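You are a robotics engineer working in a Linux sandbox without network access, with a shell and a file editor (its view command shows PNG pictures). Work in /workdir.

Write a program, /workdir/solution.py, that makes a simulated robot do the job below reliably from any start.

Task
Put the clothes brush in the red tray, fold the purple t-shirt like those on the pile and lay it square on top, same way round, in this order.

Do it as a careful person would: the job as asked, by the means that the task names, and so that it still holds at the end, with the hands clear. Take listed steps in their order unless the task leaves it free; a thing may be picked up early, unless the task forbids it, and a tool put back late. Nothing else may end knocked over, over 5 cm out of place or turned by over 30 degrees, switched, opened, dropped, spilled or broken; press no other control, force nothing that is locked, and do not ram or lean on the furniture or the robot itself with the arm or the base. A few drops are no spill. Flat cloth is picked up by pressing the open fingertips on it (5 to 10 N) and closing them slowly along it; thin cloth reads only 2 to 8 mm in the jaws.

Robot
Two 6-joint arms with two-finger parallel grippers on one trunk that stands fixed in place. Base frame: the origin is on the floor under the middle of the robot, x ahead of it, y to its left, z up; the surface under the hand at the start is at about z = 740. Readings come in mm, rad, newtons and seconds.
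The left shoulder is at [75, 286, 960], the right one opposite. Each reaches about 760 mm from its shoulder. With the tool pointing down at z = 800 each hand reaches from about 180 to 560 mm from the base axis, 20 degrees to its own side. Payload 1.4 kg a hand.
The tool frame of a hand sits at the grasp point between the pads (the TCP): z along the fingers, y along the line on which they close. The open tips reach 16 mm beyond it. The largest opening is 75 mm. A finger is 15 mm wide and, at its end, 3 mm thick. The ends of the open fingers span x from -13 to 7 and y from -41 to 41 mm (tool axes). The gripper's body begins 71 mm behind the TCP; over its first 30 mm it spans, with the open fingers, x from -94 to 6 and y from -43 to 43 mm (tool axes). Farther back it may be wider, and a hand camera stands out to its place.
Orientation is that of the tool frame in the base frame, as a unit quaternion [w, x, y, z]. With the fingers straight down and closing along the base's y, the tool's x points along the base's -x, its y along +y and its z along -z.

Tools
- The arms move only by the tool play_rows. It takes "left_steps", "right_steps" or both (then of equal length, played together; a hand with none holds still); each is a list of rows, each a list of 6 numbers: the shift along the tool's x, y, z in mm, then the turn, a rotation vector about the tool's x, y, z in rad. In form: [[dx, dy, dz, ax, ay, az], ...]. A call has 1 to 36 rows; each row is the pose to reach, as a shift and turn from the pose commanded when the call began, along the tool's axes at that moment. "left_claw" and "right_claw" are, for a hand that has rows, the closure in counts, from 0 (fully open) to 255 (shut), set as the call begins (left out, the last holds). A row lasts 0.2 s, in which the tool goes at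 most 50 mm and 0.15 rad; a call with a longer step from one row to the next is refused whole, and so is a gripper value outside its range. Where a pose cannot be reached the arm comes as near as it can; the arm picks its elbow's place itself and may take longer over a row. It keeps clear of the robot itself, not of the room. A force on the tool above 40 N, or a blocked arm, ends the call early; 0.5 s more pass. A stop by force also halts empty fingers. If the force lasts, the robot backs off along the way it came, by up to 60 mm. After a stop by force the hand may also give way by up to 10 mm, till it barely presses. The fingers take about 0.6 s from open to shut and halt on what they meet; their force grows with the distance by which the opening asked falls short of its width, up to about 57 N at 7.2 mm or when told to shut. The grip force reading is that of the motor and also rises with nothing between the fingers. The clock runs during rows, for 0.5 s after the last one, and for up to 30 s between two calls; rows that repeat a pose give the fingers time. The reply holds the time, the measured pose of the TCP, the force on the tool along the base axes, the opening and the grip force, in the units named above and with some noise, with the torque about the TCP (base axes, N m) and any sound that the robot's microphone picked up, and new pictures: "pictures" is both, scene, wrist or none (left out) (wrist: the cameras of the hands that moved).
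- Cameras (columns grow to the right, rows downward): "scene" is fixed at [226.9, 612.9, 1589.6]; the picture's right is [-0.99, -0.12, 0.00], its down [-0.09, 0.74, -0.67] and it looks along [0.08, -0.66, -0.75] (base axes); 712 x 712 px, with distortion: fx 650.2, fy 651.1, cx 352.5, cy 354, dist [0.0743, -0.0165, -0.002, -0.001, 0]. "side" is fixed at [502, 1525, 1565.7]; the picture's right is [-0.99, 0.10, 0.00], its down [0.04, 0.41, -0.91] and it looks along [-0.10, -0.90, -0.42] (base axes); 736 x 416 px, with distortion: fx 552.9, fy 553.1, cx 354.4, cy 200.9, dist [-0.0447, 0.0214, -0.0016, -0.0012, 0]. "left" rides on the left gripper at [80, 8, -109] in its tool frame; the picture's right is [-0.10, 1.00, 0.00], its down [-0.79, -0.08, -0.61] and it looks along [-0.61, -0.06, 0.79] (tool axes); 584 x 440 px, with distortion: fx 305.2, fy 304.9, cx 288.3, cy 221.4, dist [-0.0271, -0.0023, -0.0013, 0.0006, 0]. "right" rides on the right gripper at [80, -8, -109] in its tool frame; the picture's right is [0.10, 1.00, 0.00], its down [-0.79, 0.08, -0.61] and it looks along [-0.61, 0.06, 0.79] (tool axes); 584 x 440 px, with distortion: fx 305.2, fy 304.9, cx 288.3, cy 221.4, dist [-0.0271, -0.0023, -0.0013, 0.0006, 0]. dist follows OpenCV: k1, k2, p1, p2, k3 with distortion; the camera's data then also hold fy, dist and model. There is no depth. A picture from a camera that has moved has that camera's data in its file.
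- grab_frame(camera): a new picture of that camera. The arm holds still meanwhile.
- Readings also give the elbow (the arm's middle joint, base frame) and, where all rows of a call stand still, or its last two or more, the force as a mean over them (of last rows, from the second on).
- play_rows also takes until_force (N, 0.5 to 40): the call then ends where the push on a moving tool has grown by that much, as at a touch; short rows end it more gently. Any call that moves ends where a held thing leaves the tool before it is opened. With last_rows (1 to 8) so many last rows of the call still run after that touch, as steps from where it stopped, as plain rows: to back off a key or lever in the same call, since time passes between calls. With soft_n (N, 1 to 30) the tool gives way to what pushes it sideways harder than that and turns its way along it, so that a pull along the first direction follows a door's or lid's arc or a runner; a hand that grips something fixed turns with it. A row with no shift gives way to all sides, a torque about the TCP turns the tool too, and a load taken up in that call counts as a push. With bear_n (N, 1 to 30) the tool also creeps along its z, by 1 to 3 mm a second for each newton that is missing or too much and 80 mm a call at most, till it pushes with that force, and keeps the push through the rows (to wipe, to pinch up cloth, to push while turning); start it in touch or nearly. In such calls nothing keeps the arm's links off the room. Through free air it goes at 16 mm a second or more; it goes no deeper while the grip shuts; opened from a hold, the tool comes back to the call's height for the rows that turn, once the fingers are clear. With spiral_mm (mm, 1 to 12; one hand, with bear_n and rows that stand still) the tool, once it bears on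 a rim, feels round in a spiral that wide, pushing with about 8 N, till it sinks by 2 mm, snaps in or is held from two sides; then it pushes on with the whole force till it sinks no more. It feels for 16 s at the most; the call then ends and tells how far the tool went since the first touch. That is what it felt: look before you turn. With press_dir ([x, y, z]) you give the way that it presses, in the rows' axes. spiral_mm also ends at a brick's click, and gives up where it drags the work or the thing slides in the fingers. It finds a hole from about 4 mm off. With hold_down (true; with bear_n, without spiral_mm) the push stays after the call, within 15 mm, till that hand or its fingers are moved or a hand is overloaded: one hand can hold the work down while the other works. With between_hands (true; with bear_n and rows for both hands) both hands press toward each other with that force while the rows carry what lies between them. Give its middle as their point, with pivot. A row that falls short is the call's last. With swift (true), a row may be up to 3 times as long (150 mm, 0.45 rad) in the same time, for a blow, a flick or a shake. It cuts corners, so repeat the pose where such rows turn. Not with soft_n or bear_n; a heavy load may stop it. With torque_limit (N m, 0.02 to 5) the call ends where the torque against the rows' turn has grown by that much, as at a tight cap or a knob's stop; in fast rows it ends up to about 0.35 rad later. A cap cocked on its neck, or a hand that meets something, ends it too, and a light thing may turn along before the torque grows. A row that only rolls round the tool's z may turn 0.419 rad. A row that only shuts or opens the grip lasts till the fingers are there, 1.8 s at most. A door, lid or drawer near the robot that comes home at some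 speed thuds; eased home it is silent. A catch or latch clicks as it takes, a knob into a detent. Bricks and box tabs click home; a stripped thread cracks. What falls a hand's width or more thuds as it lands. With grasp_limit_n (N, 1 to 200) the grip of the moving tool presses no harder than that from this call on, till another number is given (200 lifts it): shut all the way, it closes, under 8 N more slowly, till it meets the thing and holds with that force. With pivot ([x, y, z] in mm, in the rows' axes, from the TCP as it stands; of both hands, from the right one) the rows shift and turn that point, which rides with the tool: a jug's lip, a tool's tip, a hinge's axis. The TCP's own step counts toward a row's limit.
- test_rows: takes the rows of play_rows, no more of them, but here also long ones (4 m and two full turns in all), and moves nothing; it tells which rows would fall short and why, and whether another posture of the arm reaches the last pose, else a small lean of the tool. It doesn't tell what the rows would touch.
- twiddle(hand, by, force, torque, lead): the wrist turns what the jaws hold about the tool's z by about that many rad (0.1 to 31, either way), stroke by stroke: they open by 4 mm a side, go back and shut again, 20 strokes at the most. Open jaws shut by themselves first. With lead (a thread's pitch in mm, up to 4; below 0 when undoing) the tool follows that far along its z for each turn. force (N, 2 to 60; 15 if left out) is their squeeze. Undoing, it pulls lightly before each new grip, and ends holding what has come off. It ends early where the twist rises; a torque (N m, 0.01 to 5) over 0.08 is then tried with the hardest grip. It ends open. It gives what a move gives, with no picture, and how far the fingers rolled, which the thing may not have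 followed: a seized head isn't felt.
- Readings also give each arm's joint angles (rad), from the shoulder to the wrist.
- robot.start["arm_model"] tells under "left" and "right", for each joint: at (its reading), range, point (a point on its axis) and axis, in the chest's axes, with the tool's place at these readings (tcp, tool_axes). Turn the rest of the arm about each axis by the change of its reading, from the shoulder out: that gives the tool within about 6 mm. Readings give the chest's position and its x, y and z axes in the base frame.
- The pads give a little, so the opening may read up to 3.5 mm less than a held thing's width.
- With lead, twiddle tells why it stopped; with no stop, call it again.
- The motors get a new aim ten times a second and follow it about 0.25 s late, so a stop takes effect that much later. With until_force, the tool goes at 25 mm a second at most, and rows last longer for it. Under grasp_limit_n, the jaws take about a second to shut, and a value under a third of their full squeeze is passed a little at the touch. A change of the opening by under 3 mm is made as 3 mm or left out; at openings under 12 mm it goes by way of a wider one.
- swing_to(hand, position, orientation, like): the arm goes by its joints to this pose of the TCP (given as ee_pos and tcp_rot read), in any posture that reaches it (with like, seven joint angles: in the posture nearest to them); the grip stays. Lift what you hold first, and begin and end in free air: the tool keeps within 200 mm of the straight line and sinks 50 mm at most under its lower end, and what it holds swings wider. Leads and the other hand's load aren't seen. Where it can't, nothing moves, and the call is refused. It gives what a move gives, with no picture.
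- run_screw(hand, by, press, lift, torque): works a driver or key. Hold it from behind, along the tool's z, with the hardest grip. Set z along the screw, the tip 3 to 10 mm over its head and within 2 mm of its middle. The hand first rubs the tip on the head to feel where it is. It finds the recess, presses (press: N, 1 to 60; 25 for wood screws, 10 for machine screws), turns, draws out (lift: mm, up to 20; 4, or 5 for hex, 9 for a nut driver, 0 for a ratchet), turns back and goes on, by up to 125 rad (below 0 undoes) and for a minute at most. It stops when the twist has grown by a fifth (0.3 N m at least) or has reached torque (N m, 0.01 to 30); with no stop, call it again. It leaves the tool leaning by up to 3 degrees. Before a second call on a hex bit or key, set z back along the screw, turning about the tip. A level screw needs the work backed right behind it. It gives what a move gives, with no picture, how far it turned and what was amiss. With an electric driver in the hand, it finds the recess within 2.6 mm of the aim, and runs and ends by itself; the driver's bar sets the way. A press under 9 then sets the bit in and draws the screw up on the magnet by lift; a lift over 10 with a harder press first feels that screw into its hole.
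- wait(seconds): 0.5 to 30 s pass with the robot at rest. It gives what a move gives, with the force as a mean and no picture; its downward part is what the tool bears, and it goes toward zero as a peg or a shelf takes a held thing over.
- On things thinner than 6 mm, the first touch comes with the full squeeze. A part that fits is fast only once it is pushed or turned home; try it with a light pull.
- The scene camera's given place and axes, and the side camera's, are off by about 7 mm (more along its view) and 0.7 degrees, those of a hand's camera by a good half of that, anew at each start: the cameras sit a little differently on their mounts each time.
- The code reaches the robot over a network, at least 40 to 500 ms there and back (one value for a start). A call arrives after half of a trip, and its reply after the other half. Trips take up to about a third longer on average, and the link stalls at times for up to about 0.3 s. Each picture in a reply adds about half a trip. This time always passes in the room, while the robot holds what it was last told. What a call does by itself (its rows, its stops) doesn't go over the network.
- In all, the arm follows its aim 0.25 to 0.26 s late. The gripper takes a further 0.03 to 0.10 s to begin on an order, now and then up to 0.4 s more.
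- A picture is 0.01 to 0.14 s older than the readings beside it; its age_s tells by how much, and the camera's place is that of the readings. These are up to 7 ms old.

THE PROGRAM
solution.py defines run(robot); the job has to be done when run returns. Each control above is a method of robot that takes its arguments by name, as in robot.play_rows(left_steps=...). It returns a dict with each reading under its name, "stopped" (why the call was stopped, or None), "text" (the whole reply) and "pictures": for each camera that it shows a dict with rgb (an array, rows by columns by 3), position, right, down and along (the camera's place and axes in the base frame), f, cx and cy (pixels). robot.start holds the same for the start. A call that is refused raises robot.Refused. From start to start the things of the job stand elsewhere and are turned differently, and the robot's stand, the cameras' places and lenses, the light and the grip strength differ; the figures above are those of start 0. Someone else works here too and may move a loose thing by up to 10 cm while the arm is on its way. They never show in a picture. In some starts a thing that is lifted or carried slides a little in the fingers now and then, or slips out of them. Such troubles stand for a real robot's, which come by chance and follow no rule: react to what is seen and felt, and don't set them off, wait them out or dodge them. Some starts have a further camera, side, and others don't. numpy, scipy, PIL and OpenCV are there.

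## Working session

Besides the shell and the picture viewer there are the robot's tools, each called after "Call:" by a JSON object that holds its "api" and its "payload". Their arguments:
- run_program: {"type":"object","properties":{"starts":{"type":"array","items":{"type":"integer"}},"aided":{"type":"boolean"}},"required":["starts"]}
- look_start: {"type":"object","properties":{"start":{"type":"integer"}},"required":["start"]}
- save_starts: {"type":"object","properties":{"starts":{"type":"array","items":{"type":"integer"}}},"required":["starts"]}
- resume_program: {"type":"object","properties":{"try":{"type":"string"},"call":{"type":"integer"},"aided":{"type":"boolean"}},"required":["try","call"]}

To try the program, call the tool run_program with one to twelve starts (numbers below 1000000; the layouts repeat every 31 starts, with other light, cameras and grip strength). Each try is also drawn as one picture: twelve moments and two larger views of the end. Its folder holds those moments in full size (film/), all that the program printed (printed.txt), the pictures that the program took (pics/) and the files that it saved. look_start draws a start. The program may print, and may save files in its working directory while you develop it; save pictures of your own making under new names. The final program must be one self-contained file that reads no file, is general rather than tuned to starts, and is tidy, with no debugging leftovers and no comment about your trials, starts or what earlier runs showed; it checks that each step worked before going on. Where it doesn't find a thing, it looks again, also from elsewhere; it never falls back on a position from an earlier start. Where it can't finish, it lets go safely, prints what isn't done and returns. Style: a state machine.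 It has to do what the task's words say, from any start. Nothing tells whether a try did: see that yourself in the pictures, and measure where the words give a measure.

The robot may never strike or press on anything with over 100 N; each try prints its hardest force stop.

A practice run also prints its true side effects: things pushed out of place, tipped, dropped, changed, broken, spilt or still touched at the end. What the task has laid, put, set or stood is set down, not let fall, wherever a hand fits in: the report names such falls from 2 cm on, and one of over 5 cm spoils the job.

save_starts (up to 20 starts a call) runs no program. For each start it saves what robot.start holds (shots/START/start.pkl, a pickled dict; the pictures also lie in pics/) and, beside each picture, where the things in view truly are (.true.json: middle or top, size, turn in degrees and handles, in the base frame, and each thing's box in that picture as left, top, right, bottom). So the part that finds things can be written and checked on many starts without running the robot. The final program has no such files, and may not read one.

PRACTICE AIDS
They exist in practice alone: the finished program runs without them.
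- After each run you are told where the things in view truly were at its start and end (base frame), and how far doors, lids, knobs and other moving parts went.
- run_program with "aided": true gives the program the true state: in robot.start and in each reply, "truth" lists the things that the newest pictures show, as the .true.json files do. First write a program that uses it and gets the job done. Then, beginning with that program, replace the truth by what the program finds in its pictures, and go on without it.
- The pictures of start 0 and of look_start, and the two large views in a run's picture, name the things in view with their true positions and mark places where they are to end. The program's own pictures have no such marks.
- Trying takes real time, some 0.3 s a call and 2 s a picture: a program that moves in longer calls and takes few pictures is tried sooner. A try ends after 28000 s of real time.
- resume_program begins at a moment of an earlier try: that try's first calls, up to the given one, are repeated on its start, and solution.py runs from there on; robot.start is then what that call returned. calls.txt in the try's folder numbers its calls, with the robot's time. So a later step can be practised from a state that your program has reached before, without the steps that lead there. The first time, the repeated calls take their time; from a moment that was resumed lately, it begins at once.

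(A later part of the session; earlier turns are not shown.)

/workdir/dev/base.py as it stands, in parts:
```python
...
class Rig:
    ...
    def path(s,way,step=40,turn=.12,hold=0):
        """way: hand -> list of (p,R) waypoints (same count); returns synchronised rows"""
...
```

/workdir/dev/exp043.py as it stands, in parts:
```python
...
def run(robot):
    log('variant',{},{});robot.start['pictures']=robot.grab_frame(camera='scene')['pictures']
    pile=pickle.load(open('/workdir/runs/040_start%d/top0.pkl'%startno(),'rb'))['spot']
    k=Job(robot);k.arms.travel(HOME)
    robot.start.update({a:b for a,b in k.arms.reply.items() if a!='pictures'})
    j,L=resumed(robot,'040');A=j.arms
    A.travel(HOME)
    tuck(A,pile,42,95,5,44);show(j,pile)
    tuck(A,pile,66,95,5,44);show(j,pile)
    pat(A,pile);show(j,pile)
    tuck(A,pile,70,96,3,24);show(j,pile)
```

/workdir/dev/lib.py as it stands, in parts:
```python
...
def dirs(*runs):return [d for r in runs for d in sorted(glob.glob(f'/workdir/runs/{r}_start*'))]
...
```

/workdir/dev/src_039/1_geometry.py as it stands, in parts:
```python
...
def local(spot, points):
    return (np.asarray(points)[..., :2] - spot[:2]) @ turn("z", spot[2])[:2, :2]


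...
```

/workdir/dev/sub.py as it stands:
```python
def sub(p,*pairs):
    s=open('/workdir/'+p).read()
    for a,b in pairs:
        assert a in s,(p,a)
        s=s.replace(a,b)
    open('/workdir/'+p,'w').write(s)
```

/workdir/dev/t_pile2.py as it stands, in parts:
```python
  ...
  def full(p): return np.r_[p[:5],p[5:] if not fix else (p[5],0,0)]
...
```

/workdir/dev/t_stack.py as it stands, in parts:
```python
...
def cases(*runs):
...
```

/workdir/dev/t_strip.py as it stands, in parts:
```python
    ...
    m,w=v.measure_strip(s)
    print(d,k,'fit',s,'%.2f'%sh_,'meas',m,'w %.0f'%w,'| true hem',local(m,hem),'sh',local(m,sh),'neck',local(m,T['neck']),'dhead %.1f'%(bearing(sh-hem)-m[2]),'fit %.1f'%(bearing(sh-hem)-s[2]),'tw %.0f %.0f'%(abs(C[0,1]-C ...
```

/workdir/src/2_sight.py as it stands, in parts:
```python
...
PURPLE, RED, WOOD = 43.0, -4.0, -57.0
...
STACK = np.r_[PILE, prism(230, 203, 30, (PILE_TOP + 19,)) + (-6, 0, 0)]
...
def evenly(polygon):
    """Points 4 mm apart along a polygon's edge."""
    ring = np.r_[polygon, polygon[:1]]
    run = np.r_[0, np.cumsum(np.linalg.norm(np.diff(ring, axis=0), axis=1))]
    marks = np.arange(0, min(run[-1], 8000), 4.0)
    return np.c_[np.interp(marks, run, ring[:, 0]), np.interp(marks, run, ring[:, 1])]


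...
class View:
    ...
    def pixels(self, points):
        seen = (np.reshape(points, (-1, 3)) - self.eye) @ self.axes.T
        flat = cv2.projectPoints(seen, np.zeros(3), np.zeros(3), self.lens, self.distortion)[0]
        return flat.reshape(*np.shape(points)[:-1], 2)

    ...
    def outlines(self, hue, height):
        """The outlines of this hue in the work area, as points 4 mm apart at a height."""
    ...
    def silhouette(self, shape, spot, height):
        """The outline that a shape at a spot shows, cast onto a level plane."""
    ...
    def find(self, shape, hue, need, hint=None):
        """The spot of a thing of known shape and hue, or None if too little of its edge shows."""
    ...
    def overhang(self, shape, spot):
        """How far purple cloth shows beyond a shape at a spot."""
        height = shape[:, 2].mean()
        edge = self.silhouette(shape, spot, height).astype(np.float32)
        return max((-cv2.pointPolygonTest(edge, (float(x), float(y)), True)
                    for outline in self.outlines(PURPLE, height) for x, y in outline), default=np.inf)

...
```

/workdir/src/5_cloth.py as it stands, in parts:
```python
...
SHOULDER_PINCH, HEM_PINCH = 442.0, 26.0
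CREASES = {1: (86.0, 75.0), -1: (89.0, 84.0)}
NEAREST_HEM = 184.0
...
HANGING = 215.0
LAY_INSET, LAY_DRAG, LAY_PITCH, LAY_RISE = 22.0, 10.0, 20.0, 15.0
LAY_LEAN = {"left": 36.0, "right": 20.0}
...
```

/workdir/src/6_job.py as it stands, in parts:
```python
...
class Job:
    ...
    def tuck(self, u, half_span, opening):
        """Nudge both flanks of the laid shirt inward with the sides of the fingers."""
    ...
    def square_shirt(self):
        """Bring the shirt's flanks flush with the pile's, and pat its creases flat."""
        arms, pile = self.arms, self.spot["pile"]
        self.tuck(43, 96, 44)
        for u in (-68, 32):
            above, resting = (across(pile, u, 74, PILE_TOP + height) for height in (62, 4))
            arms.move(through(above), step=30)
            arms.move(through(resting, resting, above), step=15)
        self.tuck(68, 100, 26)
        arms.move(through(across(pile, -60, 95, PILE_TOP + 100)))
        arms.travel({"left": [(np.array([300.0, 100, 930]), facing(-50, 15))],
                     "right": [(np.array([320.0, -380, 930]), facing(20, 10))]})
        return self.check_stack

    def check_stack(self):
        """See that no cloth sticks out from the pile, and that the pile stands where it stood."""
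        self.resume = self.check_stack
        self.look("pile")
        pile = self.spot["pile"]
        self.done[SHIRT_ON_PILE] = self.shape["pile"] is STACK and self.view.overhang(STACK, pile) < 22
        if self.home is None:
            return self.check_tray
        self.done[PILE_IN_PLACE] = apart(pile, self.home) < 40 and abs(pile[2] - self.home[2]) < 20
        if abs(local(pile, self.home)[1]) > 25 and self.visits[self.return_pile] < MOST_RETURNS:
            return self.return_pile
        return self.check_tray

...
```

Call:
{"api": "run_program", "payload": {"starts": [2122,2123,2124,2125,2126,2127,2128,2141,2142,2143,2145,2149], "aided": true}}

```text
start 2122: the program ran to its end; ended at 242 s after 126 calls; force stops 0; side effects: none; picture: runs/045_start2122/film.png
truly, at the start (base frame, mm): clothes brush middle [697.0, -366.0, 757.0], turned 121.0 degrees; red tray top [315.0, 395.0, 744.0], turned -90.0 degrees; purple t-shirt middle [444.0, 60.0, 742.0], its own corners (two of the hem, then the upper outer ends) [[184.0, 242.0, 742.0], [184.0, -122.0, 743.0], [571.0, -215.0, 743.0], [571.0, 334.0, 743.0]], the middle of its top edge [668.0, 60.0, 742.0], 100% lying open; folded purple t-shirt middle [385.0, -374.0, 771.0], turned -88.0 degrees; folded purple t-shirt middle [382.0, -370.0, 750.0], turned -91.0 degrees; red tray middle [315.0, 395.0, 754.0], turned -90.0 degrees
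truly, at the end (base frame, mm): clothes brush middle [322.0, 403.0, 761.0], turned 85.0 degrees; red tray top [315.0, 395.0, 744.0], turned -90.0 degrees; purple t-shirt middle [365.0, -376.0, 795.0], its own corners (two of the hem, then the upper outer ends) [[479.0, -326.0, 785.0], [492.0, -421.0, 786.0], [434.0, -323.0, 791.0], [421.0, -430.0, 796.0]], the middle of its top edge [484.0, -387.0, 784.0], 25% lying open; red tray middle [315.0, 395.0, 754.0], turned -90.0 degrees; folded purple t-shirt middle [381.0, -368.0, 771.0], turned -90.0 degrees; folded purple t-shirt middle [378.0, -372.0, 750.0], turned -92.0 degrees
Not done: shirt folded and laid square on the pile
t 241.6

start 2123: the program ran to its end; ended at 289 s after 137 calls; force stops 0; side effects: none; picture: runs/045_start2123/film.png
truly, at the start (base frame, mm): clothes brush middle [651.0, -395.0, 757.0], turned 75.0 degrees; red tray top [365.0, 395.0, 744.0], turned -90.0 degrees; purple t-shirt middle [494.0, 60.0, 742.0], its own corners (two of the hem, then the upper outer ends) [[234.0, 242.0, 742.0], [234.0, -122.0, 743.0], [621.0, -214.0, 743.0], [621.0, 334.0, 743.0]], the middle of its top edge [718.0, 60.0, 742.0], 100% lying open; folded purple t-shirt middle [389.0, -318.0, 771.0], turned -85.0 degrees; folded purple t-shirt middle [390.0, -311.0, 750.0], turned -88.0 degrees; red tray middle [365.0, 395.0, 754.0], turned -90.0 degrees
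truly, at the end (base frame, mm): clothes brush middle [366.0, 390.0, 761.0], turned 89.0 degrees; red tray top [365.0, 395.0, 744.0], turned -90.0 degrees; purple t-shirt middle [381.0, -300.0, 794.0], its own corners (two of the hem, then the upper outer ends) [[486.0, -257.0, 787.0], [502.0, -327.0, 786.0], [424.0, -246.0, 793.0], [452.0, -327.0, 800.0]], the middle of its top edge [496.0, -280.0, 783.0], 26% lying open; red tray middle [365.0, 395.0, 754.0], turned -90.0 degrees; folded purple t-shirt middle [390.0, -302.0, 771.0], turned -83.0 degrees; folded purple t-shirt middle [390.0, -301.0, 750.0], turned -86.0 degrees
Done.
t 287.6

start 2124: the program ran to its end; ended at 264 s after 128 calls; force stops 0; side effects: none; picture: runs/045_start2124/film.png
truly, at the start (base frame, mm): clothes brush middle [710.0, -322.0, 757.0], turned -150.0 degrees; red tray top [315.0, 345.0, 744.0], turned -90.0 degrees; purple t-shirt middle [444.0, 10.0, 742.0], its own corners (two of the hem, then the upper outer ends) [[184.0, 192.0, 742.0], [184.0, -172.0, 743.0], [571.0, -265.0, 743.0], [571.0, 284.0, 743.0]], the middle of its top edge [668.0, 10.0, 742.0], 100% lying open; folded purple t-shirt middle [336.0, -396.0, 771.0], turned -85.0 degrees; folded purple t-shirt middle [336.0, -390.0, 750.0], turned -88.0 degrees; red tray middle [315.0, 345.0, 754.0], turned -90.0 degrees
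truly, at the end (base frame, mm): clothes brush middle [315.0, 346.0, 761.0], turned -96.0 degrees; red tray top [315.0, 345.0, 744.0], turned -90.0 degrees; purple t-shirt middle [344.0, -388.0, 793.0], its own corners (two of the hem, then the upper outer ends) [[457.0, -356.0, 787.0], [460.0, -414.0, 790.0], [407.0, -337.0, 798.0], [429.0, -400.0, 788.0]], the middle of its top edge [463.0, -402.0, 788.0], 27% lying open; red tray middle [315.0, 345.0, 754.0], turned -90.0 degrees
Done.
t 263.4

start 2125: the program ran to its end; ended at 305 s after 128 calls; force stops 0; side effects: none; picture: runs/045_start2125/film.png
truly, at the start (base frame, mm): clothes brush middle [638.0, -383.0, 757.0], turned 32.0 degrees; red tray top [315.0, 345.0, 744.0], turned -90.0 degrees; purple t-shirt middle [444.0, 10.0, 742.0], its own corners (two of the hem, then the upper outer ends) [[184.0, 192.0, 742.0], [184.0, -172.0, 743.0], [571.0, -265.0, 743.0], [571.0, 284.0, 743.0]], the middle of its top edge [668.0, 10.0, 742.0], 100% lying open; folded purple t-shirt middle [351.0, -434.0, 771.0], turned -100.0 degrees; folded purple t-shirt middle [349.0, -437.0, 750.0], turned -102.0 degrees; red tray middle [315.0, 345.0, 754.0], turned -90.0 degrees
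truly, at the end (base frame, mm): clothes brush middle [308.0, 336.0, 761.0], turned 93.0 degrees; red tray top [315.0, 345.0, 744.0], turned -90.0 degrees; purple t-shirt middle [346.0, -416.0, 795.0], its own corners (two of the hem, then the upper outer ends) [[473.0, -368.0, 788.0], [444.0, -463.0, 783.0], [426.0, -379.0, 803.0], [398.0, -462.0, 792.0]], the middle of its top edge [465.0, -453.0, 783.0], 27% lying open; red tray middle [315.0, 345.0, 754.0], turned -90.0 degrees
Done.
t 304.2

start 2126: the program ran to its end; ended at 280 s after 125 calls; force stops 0; side effects: none; picture: runs/045_start2126/film.png
truly, at the start (base frame, mm): clothes brush middle [696.0, -335.0, 757.0], turned 80.0 degrees; red tray top [315.0, 345.0, 744.0], turned -90.0 degrees; purple t-shirt middle [444.0, 10.0, 742.0], its own corners (two of the hem, then the upper outer ends) [[184.0, 192.0, 742.0], [184.0, -172.0, 743.0], [571.0, -265.0, 743.0], [571.0, 284.0, 743.0]], the middle of its top edge [668.0, 10.0, 742.0], 100% lying open; folded purple t-shirt middle [385.0, -429.0, 771.0], turned -92.0 degrees; folded purple t-shirt middle [382.0, -428.0, 750.0], turned -94.0 degrees; red tray middle [315.0, 345.0, 754.0], turned -90.0 degrees
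truly, at the end (base frame, mm): clothes brush middle [314.0, 346.0, 761.0], turned 91.0 degrees; red tray top [315.0, 345.0, 744.0], turned -90.0 degrees; purple t-shirt middle [373.0, -422.0, 794.0], its own corners (two of the hem, then the upper outer ends) [[489.0, -408.0, 795.0], [472.0, -438.0, 792.0], [448.0, -376.0, 804.0], [439.0, -459.0, 791.0]], the middle of its top edge [492.0, -420.0, 794.0], 26% lying open; red tray middle [315.0, 345.0, 754.0], turned -90.0 degrees; folded purple t-shirt middle [385.0, -416.0, 771.0], turned -93.0 degrees; folded purple t-shirt middle [383.0, -423.0, 750.0], turned -94.0 degrees
Done.
t 278.5

start 2127: the program ran to its end; ended at 247 s after 128 calls; force stops 0; side effects: none; picture: runs/045_start2127/film.png
truly, at the start (base frame, mm): clothes brush middle [617.0, -328.0, 757.0], turned -35.0 degrees; red tray top [315.0, 395.0, 744.0], turned -90.0 degrees; purple t-shirt middle [444.0, 60.0, 742.0], its own corners (two of the hem, then the upper outer ends) [[184.0, 242.0, 742.0], [184.0, -122.0, 743.0], [571.0, -215.0, 743.0], [571.0, 334.0, 743.0]], the middle of its top edge [668.0, 60.0, 742.0], 100% lying open; folded purple t-shirt middle [406.0, -351.0, 771.0], turned -85.0 degrees; folded purple t-shirt middle [406.0, -345.0, 750.0], turned -88.0 degrees; red tray middle [315.0, 395.0, 754.0], turned -90.0 degrees
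truly, at the end (base frame, mm): clothes brush middle [315.0, 394.0, 761.0], turned -90.0 degrees; red tray top [315.0, 395.0, 744.0], turned -90.0 degrees; purple t-shirt middle [402.0, -349.0, 794.0], its own corners (two of the hem, then the upper outer ends) [[520.0, -326.0, 792.0], [524.0, -376.0, 786.0], [476.0, -314.0, 794.0], [457.0, -379.0, 796.0]], the middle of its top edge [515.0, -337.0, 792.0], 26% lying open; red tray middle [315.0, 395.0, 754.0], turned -90.0 degrees; folded purple t-shirt middle [410.0, -341.0, 771.0], turned -86.0 degrees; folded purple t-shirt middle [409.0, -342.0, 750.0], turned -89.0 degrees
Done.
t 246.3

start 2128: the program ran to its end; ended at 252 s after 135 calls; force stops 0; side effects: none; picture: runs/045_start2128/film.png
truly, at the start (base frame, mm): clothes brush middle [637.0, -374.0, 757.0], turned 28.0 degrees; red tray top [365.0, 395.0, 744.0], turned -90.0 degrees; purple t-shirt middle [494.0, 60.0, 742.0], its own corners (two of the hem, then the upper outer ends) [[234.0, 242.0, 742.0], [234.0, -122.0, 743.0], [621.0, -215.0, 743.0], [621.0, 334.0, 743.0]], the middle of its top edge [718.0, 60.0, 742.0], 100% lying open; folded purple t-shirt middle [424.0, -367.0, 771.0], turned -82.0 degrees; folded purple t-shirt middle [424.0, -358.0, 750.0], turned -85.0 degrees; red tray middle [365.0, 395.0, 754.0], turned -90.0 degrees
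truly, at the end (base frame, mm): clothes brush middle [362.0, 398.0, 761.0], turned 91.0 degrees; red tray top [365.0, 395.0, 744.0], turned -90.0 degrees; purple t-shirt middle [412.0, -361.0, 795.0], its own corners (two of the hem, then the upper outer ends) [[539.0, -315.0, 792.0], [519.0, -363.0, 792.0], [481.0, -293.0, 796.0], [458.0, -417.0, 797.0]], the middle of its top edge [526.0, -363.0, 790.0], 25% lying open; red tray middle [365.0, 395.0, 754.0], turned -90.0 degrees; folded purple t-shirt middle [424.0, -353.0, 771.0], turned -87.0 degrees; folded purple t-shirt middle [422.0, -355.0, 750.0], turned -89.0 degrees
Done.
t 251.3

start 2141: the program ran to its end; ended at 252 s after 126 calls; force stops 0; side effects: none; picture: runs/045_start2141/film.png
truly, at the start (base frame, mm): clothes brush middle [612.0, -432.0, 757.0], turned -29.0 degrees; red tray top [315.0, 295.0, 744.0], turned -90.0 degrees; purple t-shirt middle [444.0, -40.0, 742.0], its own corners (two of the hem, then the upper outer ends) [[184.0, 142.0, 742.0], [184.0, -222.0, 743.0], [571.0, -315.0, 743.0], [571.0, 234.0, 743.0]], the middle of its top edge [668.0, -40.0, 742.0], 100% lying open; folded purple t-shirt middle [348.0, -462.0, 771.0], turned -90.0 degrees; folded purple t-shirt middle [345.0, -459.0, 750.0], turned -92.0 degrees; red tray middle [315.0, 295.0, 754.0], turned -90.0 degrees
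truly, at the end (base frame, mm): clothes brush middle [316.0, 288.0, 761.0], turned -88.0 degrees; red tray top [315.0, 295.0, 744.0], turned -90.0 degrees; purple t-shirt middle [335.0, -444.0, 795.0], its own corners (two of the hem, then the upper outer ends) [[448.0, -403.0, 786.0], [452.0, -496.0, 792.0], [396.0, -392.0, 798.0], [382.0, -484.0, 798.0]], the middle of its top edge [448.0, -443.0, 784.0], 26% lying open; folded purple t-shirt middle [348.0, -445.0, 771.0], turned -92.0 degrees; folded purple t-shirt middle [345.0, -452.0, 750.0], turned -93.0 degrees; red tray middle [315.0, 295.0, 754.0], turned -90.0 degrees
Done.
t 251.5

start 2142: the program ran to its end; ended at 249 s after 127 calls; force stops 0; side effects: none; picture: runs/045_start2142/film.png
truly, at the start (base frame, mm): clothes brush middle [574.0, -418.0, 757.0], turned 133.0 degrees; red tray top [315.0, 295.0, 744.0], turned -90.0 degrees; purple t-shirt middle [444.0, -40.0, 742.0], its own corners (two of the hem, then the upper outer ends) [[184.0, 142.0, 742.0], [184.0, -222.0, 743.0], [571.0, -315.0, 743.0], [571.0, 234.0, 743.0]], the middle of its top edge [668.0, -40.0, 742.0], 100% lying open; folded purple t-shirt middle [342.0, -473.0, 771.0], turned -92.0 degrees; folded purple t-shirt middle [339.0, -471.0, 750.0], turned -94.0 degrees; red tray middle [315.0, 295.0, 754.0], turned -90.0 degrees
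truly, at the end (base frame, mm): clothes brush middle [321.0, 292.0, 761.0], turned 92.0 degrees; red tray top [315.0, 295.0, 744.0], turned -90.0 degrees; purple t-shirt middle [329.0, -464.0, 793.0], its own corners (two of the hem, then the upper outer ends) [[458.0, -409.0, 791.0], [447.0, -547.0, 793.0], [398.0, -429.0, 797.0], [386.0, -508.0, 789.0]], the middle of its top edge [441.0, -480.0, 787.0], 26% lying open; folded purple t-shirt middle [345.0, -459.0, 771.0], turned -95.0 degrees; folded purple t-shirt middle [340.0, -468.0, 750.0], turned -96.0 degrees; red tray middle [315.0, 295.0, 754.0], turned -90.0 degrees
Done.
t 248.0

start 2143: the program ran to its end; ended at 261 s after 127 calls; force stops 0; side effects: none; picture: runs/045_start2143/film.png
truly, at the start (base frame, mm): clothes brush middle [733.0, -397.0, 757.0], turned 52.0 degrees; red tray top [315.0, 295.0, 744.0], turned -90.0 degrees; purple t-shirt middle [444.0, -40.0, 742.0], its own corners (two of the hem, then the upper outer ends) [[184.0, 142.0, 742.0], [184.0, -222.0, 743.0], [571.0, -315.0, 743.0], [571.0, 234.0, 743.0]], the middle of its top edge [668.0, -40.0, 742.0], 100% lying open; folded purple t-shirt middle [336.0, -460.0, 771.0], turned -90.0 degrees; folded purple t-shirt middle [333.0, -457.0, 750.0], turned -93.0 degrees; red tray middle [315.0, 295.0, 754.0], turned -90.0 degrees
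truly, at the end (base frame, mm): clothes brush middle [320.0, 293.0, 761.0], turned 90.0 degrees; red tray top [315.0, 295.0, 744.0], turned -90.0 degrees; purple t-shirt middle [327.0, -438.0, 793.0], its own corners (two of the hem, then the upper outer ends) [[449.0, -402.0, 790.0], [412.0, -466.0, 802.0], [403.0, -413.0, 797.0], [386.0, -478.0, 793.0]], the middle of its top edge [443.0, -461.0, 786.0], 27% lying open; folded purple t-shirt middle [347.0, -441.0, 771.0], turned -96.0 degrees; folded purple t-shirt middle [343.0, -450.0, 750.0], turned -97.0 degrees
Done.
t 260.1

start 2145: the program ran to its end; ended at 241 s after 126 calls; force stops 0; side effects: none; picture: runs/045_start2145/film.png
truly, at the start (base frame, mm): clothes brush middle [733.0, -392.0, 757.0], turned -43.0 degrees; red tray top [315.0, 295.0, 744.0], turned -90.0 degrees; purple t-shirt middle [444.0, -40.0, 742.0], its own corners (two of the hem, then the upper outer ends) [[184.0, 142.0, 742.0], [184.0, -222.0, 743.0], [571.0, -315.0, 743.0], [571.0, 234.0, 743.0]], the middle of its top edge [668.0, -40.0, 742.0], 100% lying open; folded purple t-shirt middle [350.0, -420.0, 771.0], turned -99.0 degrees; folded purple t-shirt middle [348.0, -424.0, 750.0], turned -102.0 degrees; red tray middle [315.0, 295.0, 754.0], turned -90.0 degrees
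truly, at the end (base frame, mm): clothes brush middle [317.0, 291.0, 761.0], turned -89.0 degrees; red tray top [315.0, 295.0, 744.0], turned -90.0 degrees; purple t-shirt middle [344.0, -411.0, 793.0], its own corners (two of the hem, then the upper outer ends) [[445.0, -395.0, 800.0], [445.0, -466.0, 798.0], [415.0, -369.0, 797.0], [397.0, -459.0, 792.0]], the middle of its top edge [460.0, -432.0, 790.0], 26% lying open; folded purple t-shirt middle [357.0, -414.0, 771.0], turned -100.0 degrees; folded purple t-shirt middle [353.0, -423.0, 750.0], turned -102.0 degrees; red tray middle [315.0, 295.0, 754.0], turned -90.0 degrees
Done.
t 240.4

start 2149: the program ran to its end; ended at 254 s after 132 calls; force stops 0; side effects: none; picture: runs/045_start2149/film.png
truly, at the start (base frame, mm): clothes brush middle [643.0, -463.0, 757.0], turned -122.0 degrees; red tray top [315.0, 345.0, 744.0], turned -90.0 degrees; purple t-shirt middle [444.0, 10.0, 742.0], its own corners (two of the hem, then the upper outer ends) [[184.0, 192.0, 742.0], [184.0, -172.0, 743.0], [571.0, -265.0, 743.0], [571.0, 284.0, 743.0]], the middle of its top edge [668.0, 10.0, 742.0], 100% lying open; folded purple t-shirt middle [325.0, -393.0, 771.0], turned -90.0 degrees; folded purple t-shirt middle [322.0, -390.0, 750.0], turned -92.0 degrees; red tray middle [315.0, 345.0, 754.0], turned -90.0 degrees
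truly, at the end (base frame, mm): clothes brush middle [315.0, 345.0, 761.0], turned -89.0 degrees; red tray top [315.0, 345.0, 744.0], turned -90.0 degrees; purple t-shirt middle [335.0, -381.0, 794.0], its own corners (two of the hem, then the upper outer ends) [[455.0, -309.0, 789.0], [448.0, -417.0, 786.0], [414.0, -341.0, 799.0], [388.0, -405.0, 790.0]], the middle of its top edge [449.0, -377.0, 784.0], 27% lying open; folded purple t-shirt middle [346.0, -382.0, 771.0], turned -90.0 degrees; folded purple t-shirt middle [343.0, -387.0, 750.0], turned -92.0 degrees; red tray middle [315.0, 345.0, 754.0], turned -90.0 degrees
pass_brush: the brush has been moved
Done.
t 253.4
```

```bash
cd /workdir; python3 dev/hems.py 045; python3 dev/widths.py 045; for d in runs/045*; do echo -n "${d: -4}: "; grep -h overhang $d/log.txt | awk '{printf "%d ",$2}'; done; python3 dev/tops.py 045 >/dev/null; cp view/a.png view/b.png; python3 dev/t_stack.py 045 >/dev/null
```

```text
045 2122      R strip w 158 v    5   -3 du  -9   4 | end v   45  -49 u   98  112 z 785 786 | 
045 2123      R strip w 164 v    2  -14 du  -1   2 | end v   34  -38 u  100  109 z 787 786 | 
045 2124      L strip w 153 v    3    4 du   0  -4 | end v   25  -31 u  101  103 z 787 790 | 
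045 2125      L strip w 155 v    2   11 du   1  -2 | end v   77  -21 u   98   91 z 788 783 | 
045 2126      L strip w 157 v   -9    9 du  -2   4 | end v   18  -11 u  103   87 z 796 792 | 
045 2127      R strip w 151 v    0   12 du  -8  10 | end v    7  -42 u  111  111 z 792 786 | 
045 2128      R strip w 152 v    5   11 du  -6  10 | end v   32  -14 u  116   93 z 792 791 | 
045 2141      L strip w 167 v    8  -17 du  -3   5 | end v   47  -43 u   98  105 z 787 792 | 
045 2142      L strip w 173 v    8  -28 du  -2  15 | end v   68  -67 u  107  112 z 791 792 | 
045 2143      L strip w 165 v    9    1 du  -2   2 | end v   52  -14 u   96   67 z 791 802 | 
045 2145      L strip w 173 v   10  -12 du  -6   0 | end v   34  -36 u   84   96 z 800 798 | 
045 2149      L strip w 166 v   10   -3 du   1   3 | end v   72  -35 u  109  101 z 789 786 | 
2122: 15 22 2123: 5 4 2124: 11 10 2125: 9 11 2126: 13 13 2127: 8 10 2128: 9 12 2141: 8 7 2142: 4 12 2143: 11 12 2145: 7 8 2149: 6 6 Traceback (most recent call last):
  File "/workdir/dev/widths.py", line 16, in <module>
    E=np.array([(c[abs(c[:,0]-u)<1.5,1].max(),-c[abs(c[:,0]-u)<1.5,1].min()) for u in range(-100,90,4)]);G=[c[abs(c[:,1]-w_)<1.5,0].max() for w_ in range(-88,89,4)]
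                                                                                                            ~~~~~~~~~~~~~~~~~~~~~~~~~~~^^
    return umr_maximum(a, axis, None, out, keepdims, initial, where)
ValueError: zero-size array to reduction operation maximum which has no identity
```

View /workdir/view/b.png

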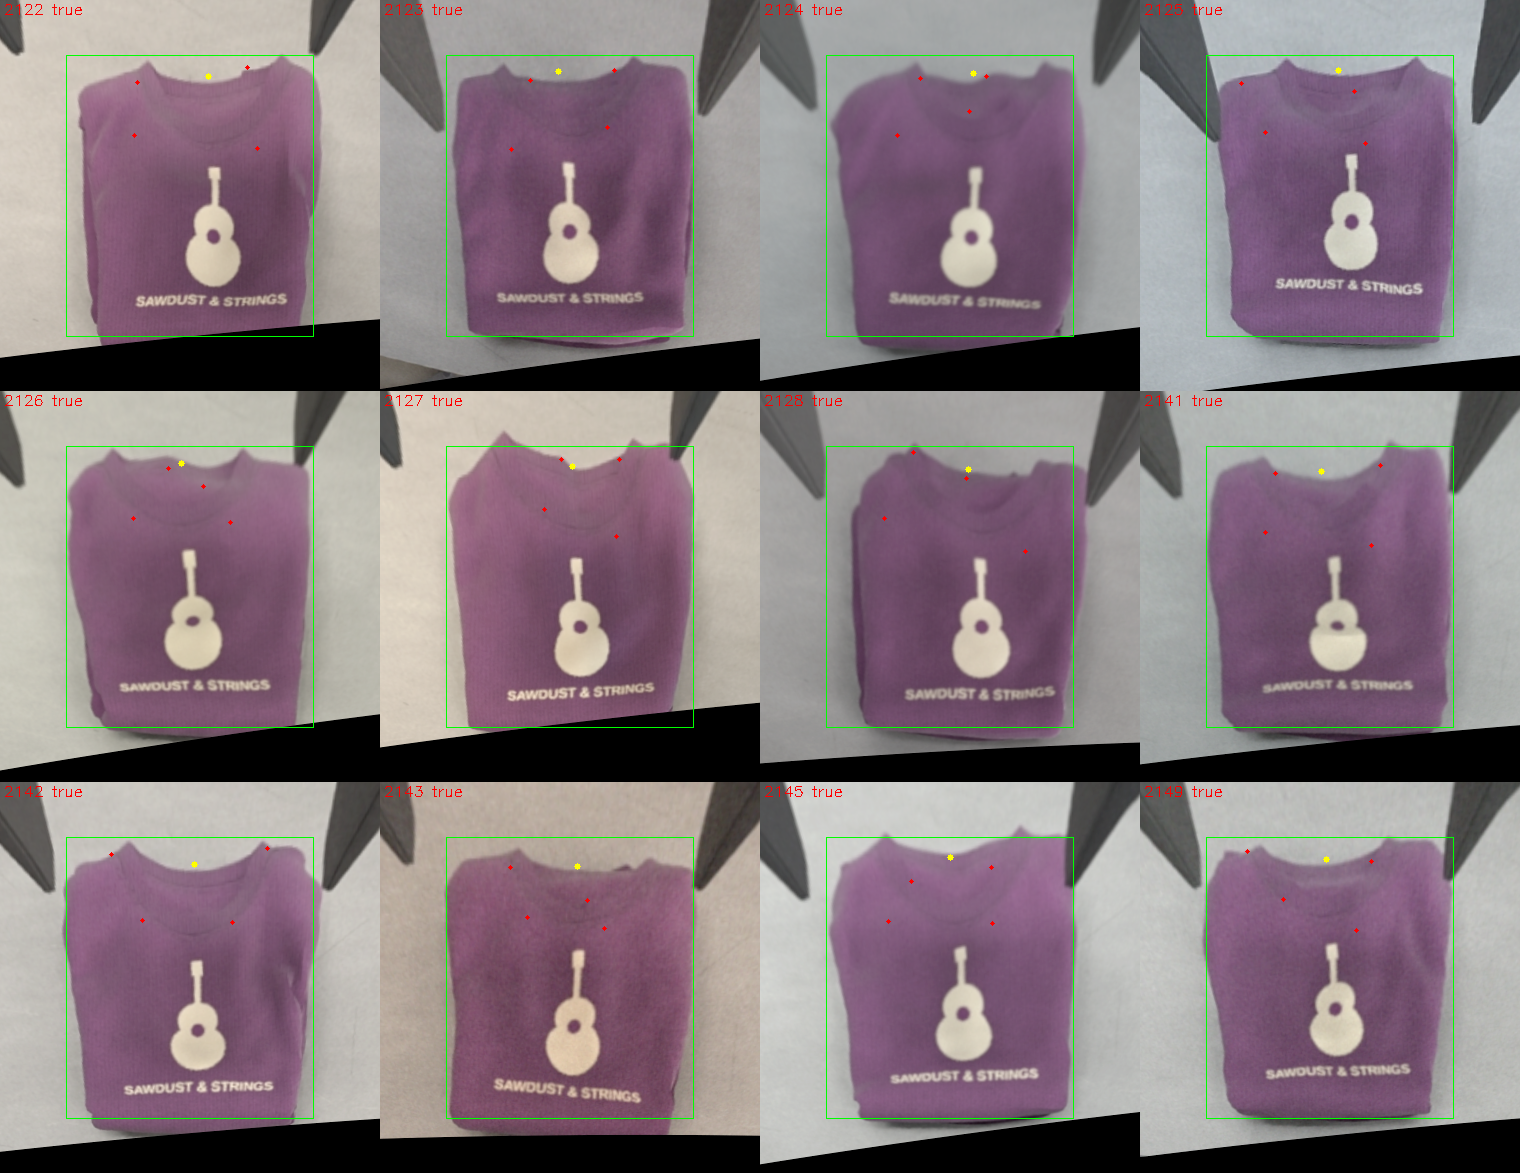

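View /workdir/view/a.png

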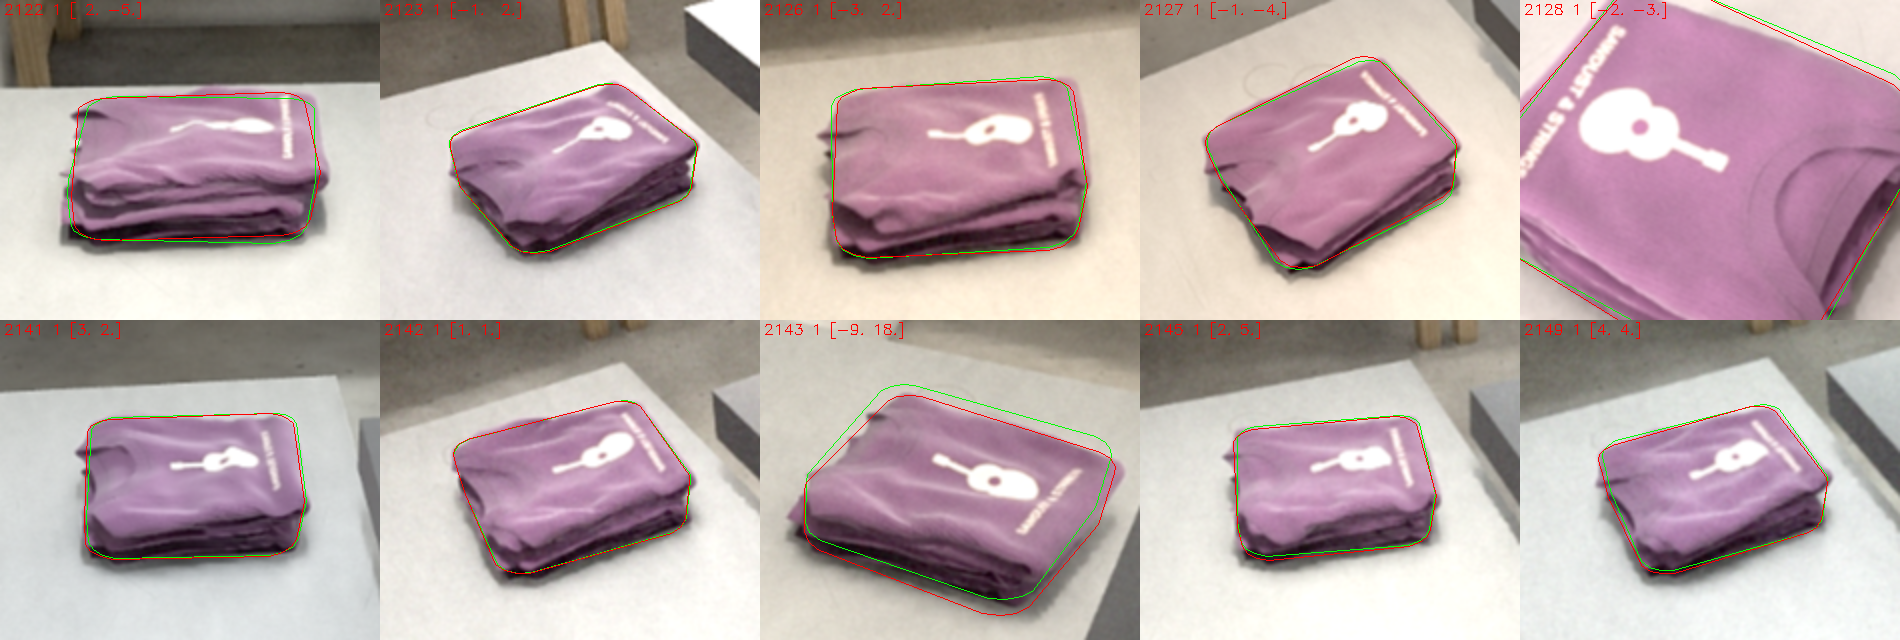

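```bash
cd /workdir; ls runs/045_start2122; sed -i 's/for w_ in range(-88,89,4)/for w_ in range(-72,73,4)/' dev/widths.py; python3 dev/widths.py 045; python3 - <<'E'
import sys,pickle;sys.path.insert(0,'dev')
from lib import *
from t_stack import cases
R=[]
for d in dirs('039','040','045'):
    o=pickle.load(open(d+'/top0.pkl','rb'));T=o['truth']
    top=[t for t in T if 'folded' in t['name'] and 'centre' in t and t['centre'][2]>765];sh=[t for t in T if 'neck' in t][0]
    spot=np.r_[top[0]['centre'][:2],top[0]['yaw']+90]
    m=[sh[k] for k in sh if k in('centre','middle','center')]
    R.append(np.r_[local(spot,np.array(m[0])) if m else (0,0),local(spot,np.array(sh['neck'])),local(spot,o['spot'])])
print(sh,top[0]);R=np.array(R);print(R.mean(0),R.std(0),R.min(0),R.max(0))
for n,k,v,sl,T,staged,home,f in cases('039','045'):
    s=v.find(STACK,PURPLE,.4,np.r_[sl[-1][0][:2],sl[-1][1]] if sl else staged);h=STACK[:,2].mean()
    e=v.silhouette(STACK,s,h);px=lambda p:v.pixels(np.c_[p,np.full(len(p),h)]).astype(np.float32)
    E=px(evenly(e));g=max(-cv2.pointPolygonTest(E,(float(x),float(y)),True) for o in v.outlines(PURPLE,h) for x,y in px(o))
    print(n,k,'%.0f %.0f'%(v.overhang(STACK,s),g*np.linalg.norm(v.eye-np.r_[s[:2],h])/v.lens[0,0]),end=' | ')
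E
```

```text
calls.txt
film
film.png
log.txt
pics
printed.txt
solution.py
top0.pkl
      w-95 w-50 w0 w50 w85 | box left right | far near | strip top | out l r far
{
   2122 [ 184  191  203  204  207  209   96 -113  120 -131  167  815    3    4   16] neck [104. -16.]
   2123 [ 188  197  205  206  199  208  101 -107  119 -118  166  812    4    2   15] neck [108.  10.]
   2124 [ 184  194  208  215  200  218  101 -117  113 -125  162  813   10    5   10] neck [106. -20.]
   2125 [ 183  190  200  207  204  208   97 -111  119 -128  166  815    6    3   11] neck [109.  -7.]
   2126 [ 178  188  202  206  206  208  105 -103  118 -129  171  812    4    2    9] neck [108.   7.]
   2127 [ 180  191  202  205  205  209  104 -105  133 -123  163  814    6    1   15] neck [105.  -2.]
   2128 [ 177  189  199  203  195  204   85 -119  122 -126  168  811    1    4   21] neck [102. -16.]
   2141 [ 196  197  208  208  201  211  106 -105  123 -125  178  818    6    2   23] neck [101.   8.]
   2142 [ 185  195  206  220  216  223  110 -113  117 -126  172  814    7   11   15] neck [99. -3.]
   2143 [ 194  201  208  216  213  216  107 -109  110 -137  174  812    4    4   13] neck [97. -7.]
   2145 [ 186  190  203  210  198  213  104 -109  129 -125  175  812   10    4   15] neck [105.   0.]
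   2149 [ 178  187  204  211  206  215  110 -105  120 -126  175  815    8    6   15] neck [103.   3.]
   mean [ 184  192  204  209  204  212  102 -110  120 -127  170  814    6    4   15]
{'name': 'purple t-shirt', 'centre': [335.0, -211.0, 794.0], 'corners': [[232.0, -312.0, 795.0], [452.0, -301.0, 799.0], [439.0, -105.0, 798.0], [212.0, -144.0, 797.0]], 'top_z': 815.0, 'own_corners': [[446.0, -125.0, 789.0], [451.0, -233.0, 786.0], [409.0, -161.0, 799.0], [390.0, -228.0, 790.0]], 'lies_open': 0.26, 'neck': [448.0, -194.0, 784.0]} {'name': 'folded purple t-shirt', 'centre': [346.0, -210.0, 771.0], 'size': [215.0, 244.0, 21.0], 'yaw': -83.0, 'tilt': 0, 'foot_top_z': [761.0, 781.0]}
[-12.8  -0.9 103.6  -2.9   1.7  -0.6] [3.4 3.3 4.7 8.9 2.4 2.4] [-22.5  -7.5  90.9 -20.1  -5.6  -5.3] [ -5.4   6.  111.7  19.7   6.    4.4]
2098 0 3 2 | 2098 1 6 4 | 2099 0 8 6 | 2099 1 7 7 | 2100 0 18 17 | 2100 1 17 17 | 2101 0 11 9 | 2101 1 13 14 | 2102 0 12 10 | 2102 1 13 10 | 2103 0 11 11 | 2103 1 10 10 | 2104 0 9 9 | 2104 1 9 9 | 2105 0 14 10 | 2105 1 13 13 | 2106 0 22 14 | 2106 1 23 13 | 2107 0 9 10 | 2107 1 12 10 | 2108 0 25 23 | 2108 1 30 24 | 2109 0 10 7 | 2109 1 10 9 | 2122 0 15 13 | 2122 1 22 12 | 2123 0 6 6 | 2123 1 5 6 | 2124 0 11 9 | 2124 1 11 11 | 2125 0 9 7 | 2125 1 11 9 | 2126 0 13 13 | 2126 1 13 13 | 2127 0 8 8 | 2127 1 10 11 | 2128 0 10 10 | 2128 1 12 12 | 2141 0 9 9 | 2141 1 8 8 | 2142 0 5 5 | 2142 1 13 7 | 2143 0 12 12 | 2143 1 13 13 | 2145 0 7 8 | 2145 1 9 9 | 2149 0 6 5 | 2149 1 6 6 | 
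```

```bash
cd /workdir; cat > /tmp/e.py <<'E'
import sys;sys.path.insert(0,'dev')
from sub import sub
sub('src/5_cloth.py',("{1: (86.0, 75.0), -1: (89.0, 84.0)}","{1: (88.0, 76.0), -1: (91.0, 88.0)}"),("LAY_RISE = 22.0, 10.0","LAY_RISE = 27.0, 10.0"))
sub('src/6_job.py',("overhang(STACK, pile) < 22","overhang(STACK, pile) < 28"),("self.tuck(43, 96, 44)","self.tuck(47, 97, 44)"),("self.tuck(68, 100, 26)","self.tuck(72, 101, 26)"),("for u in (-68, 32):","for u in (-66, 36):"))
E
python3 /tmp/e.py; dev/build.sh exp039; timeout 550 python3 dev/fake.py 2>&1 | grep -v "^t \|Done\.$" | tail -20; cp -r src dev/src_046
```

```text
1411 solution.py
```

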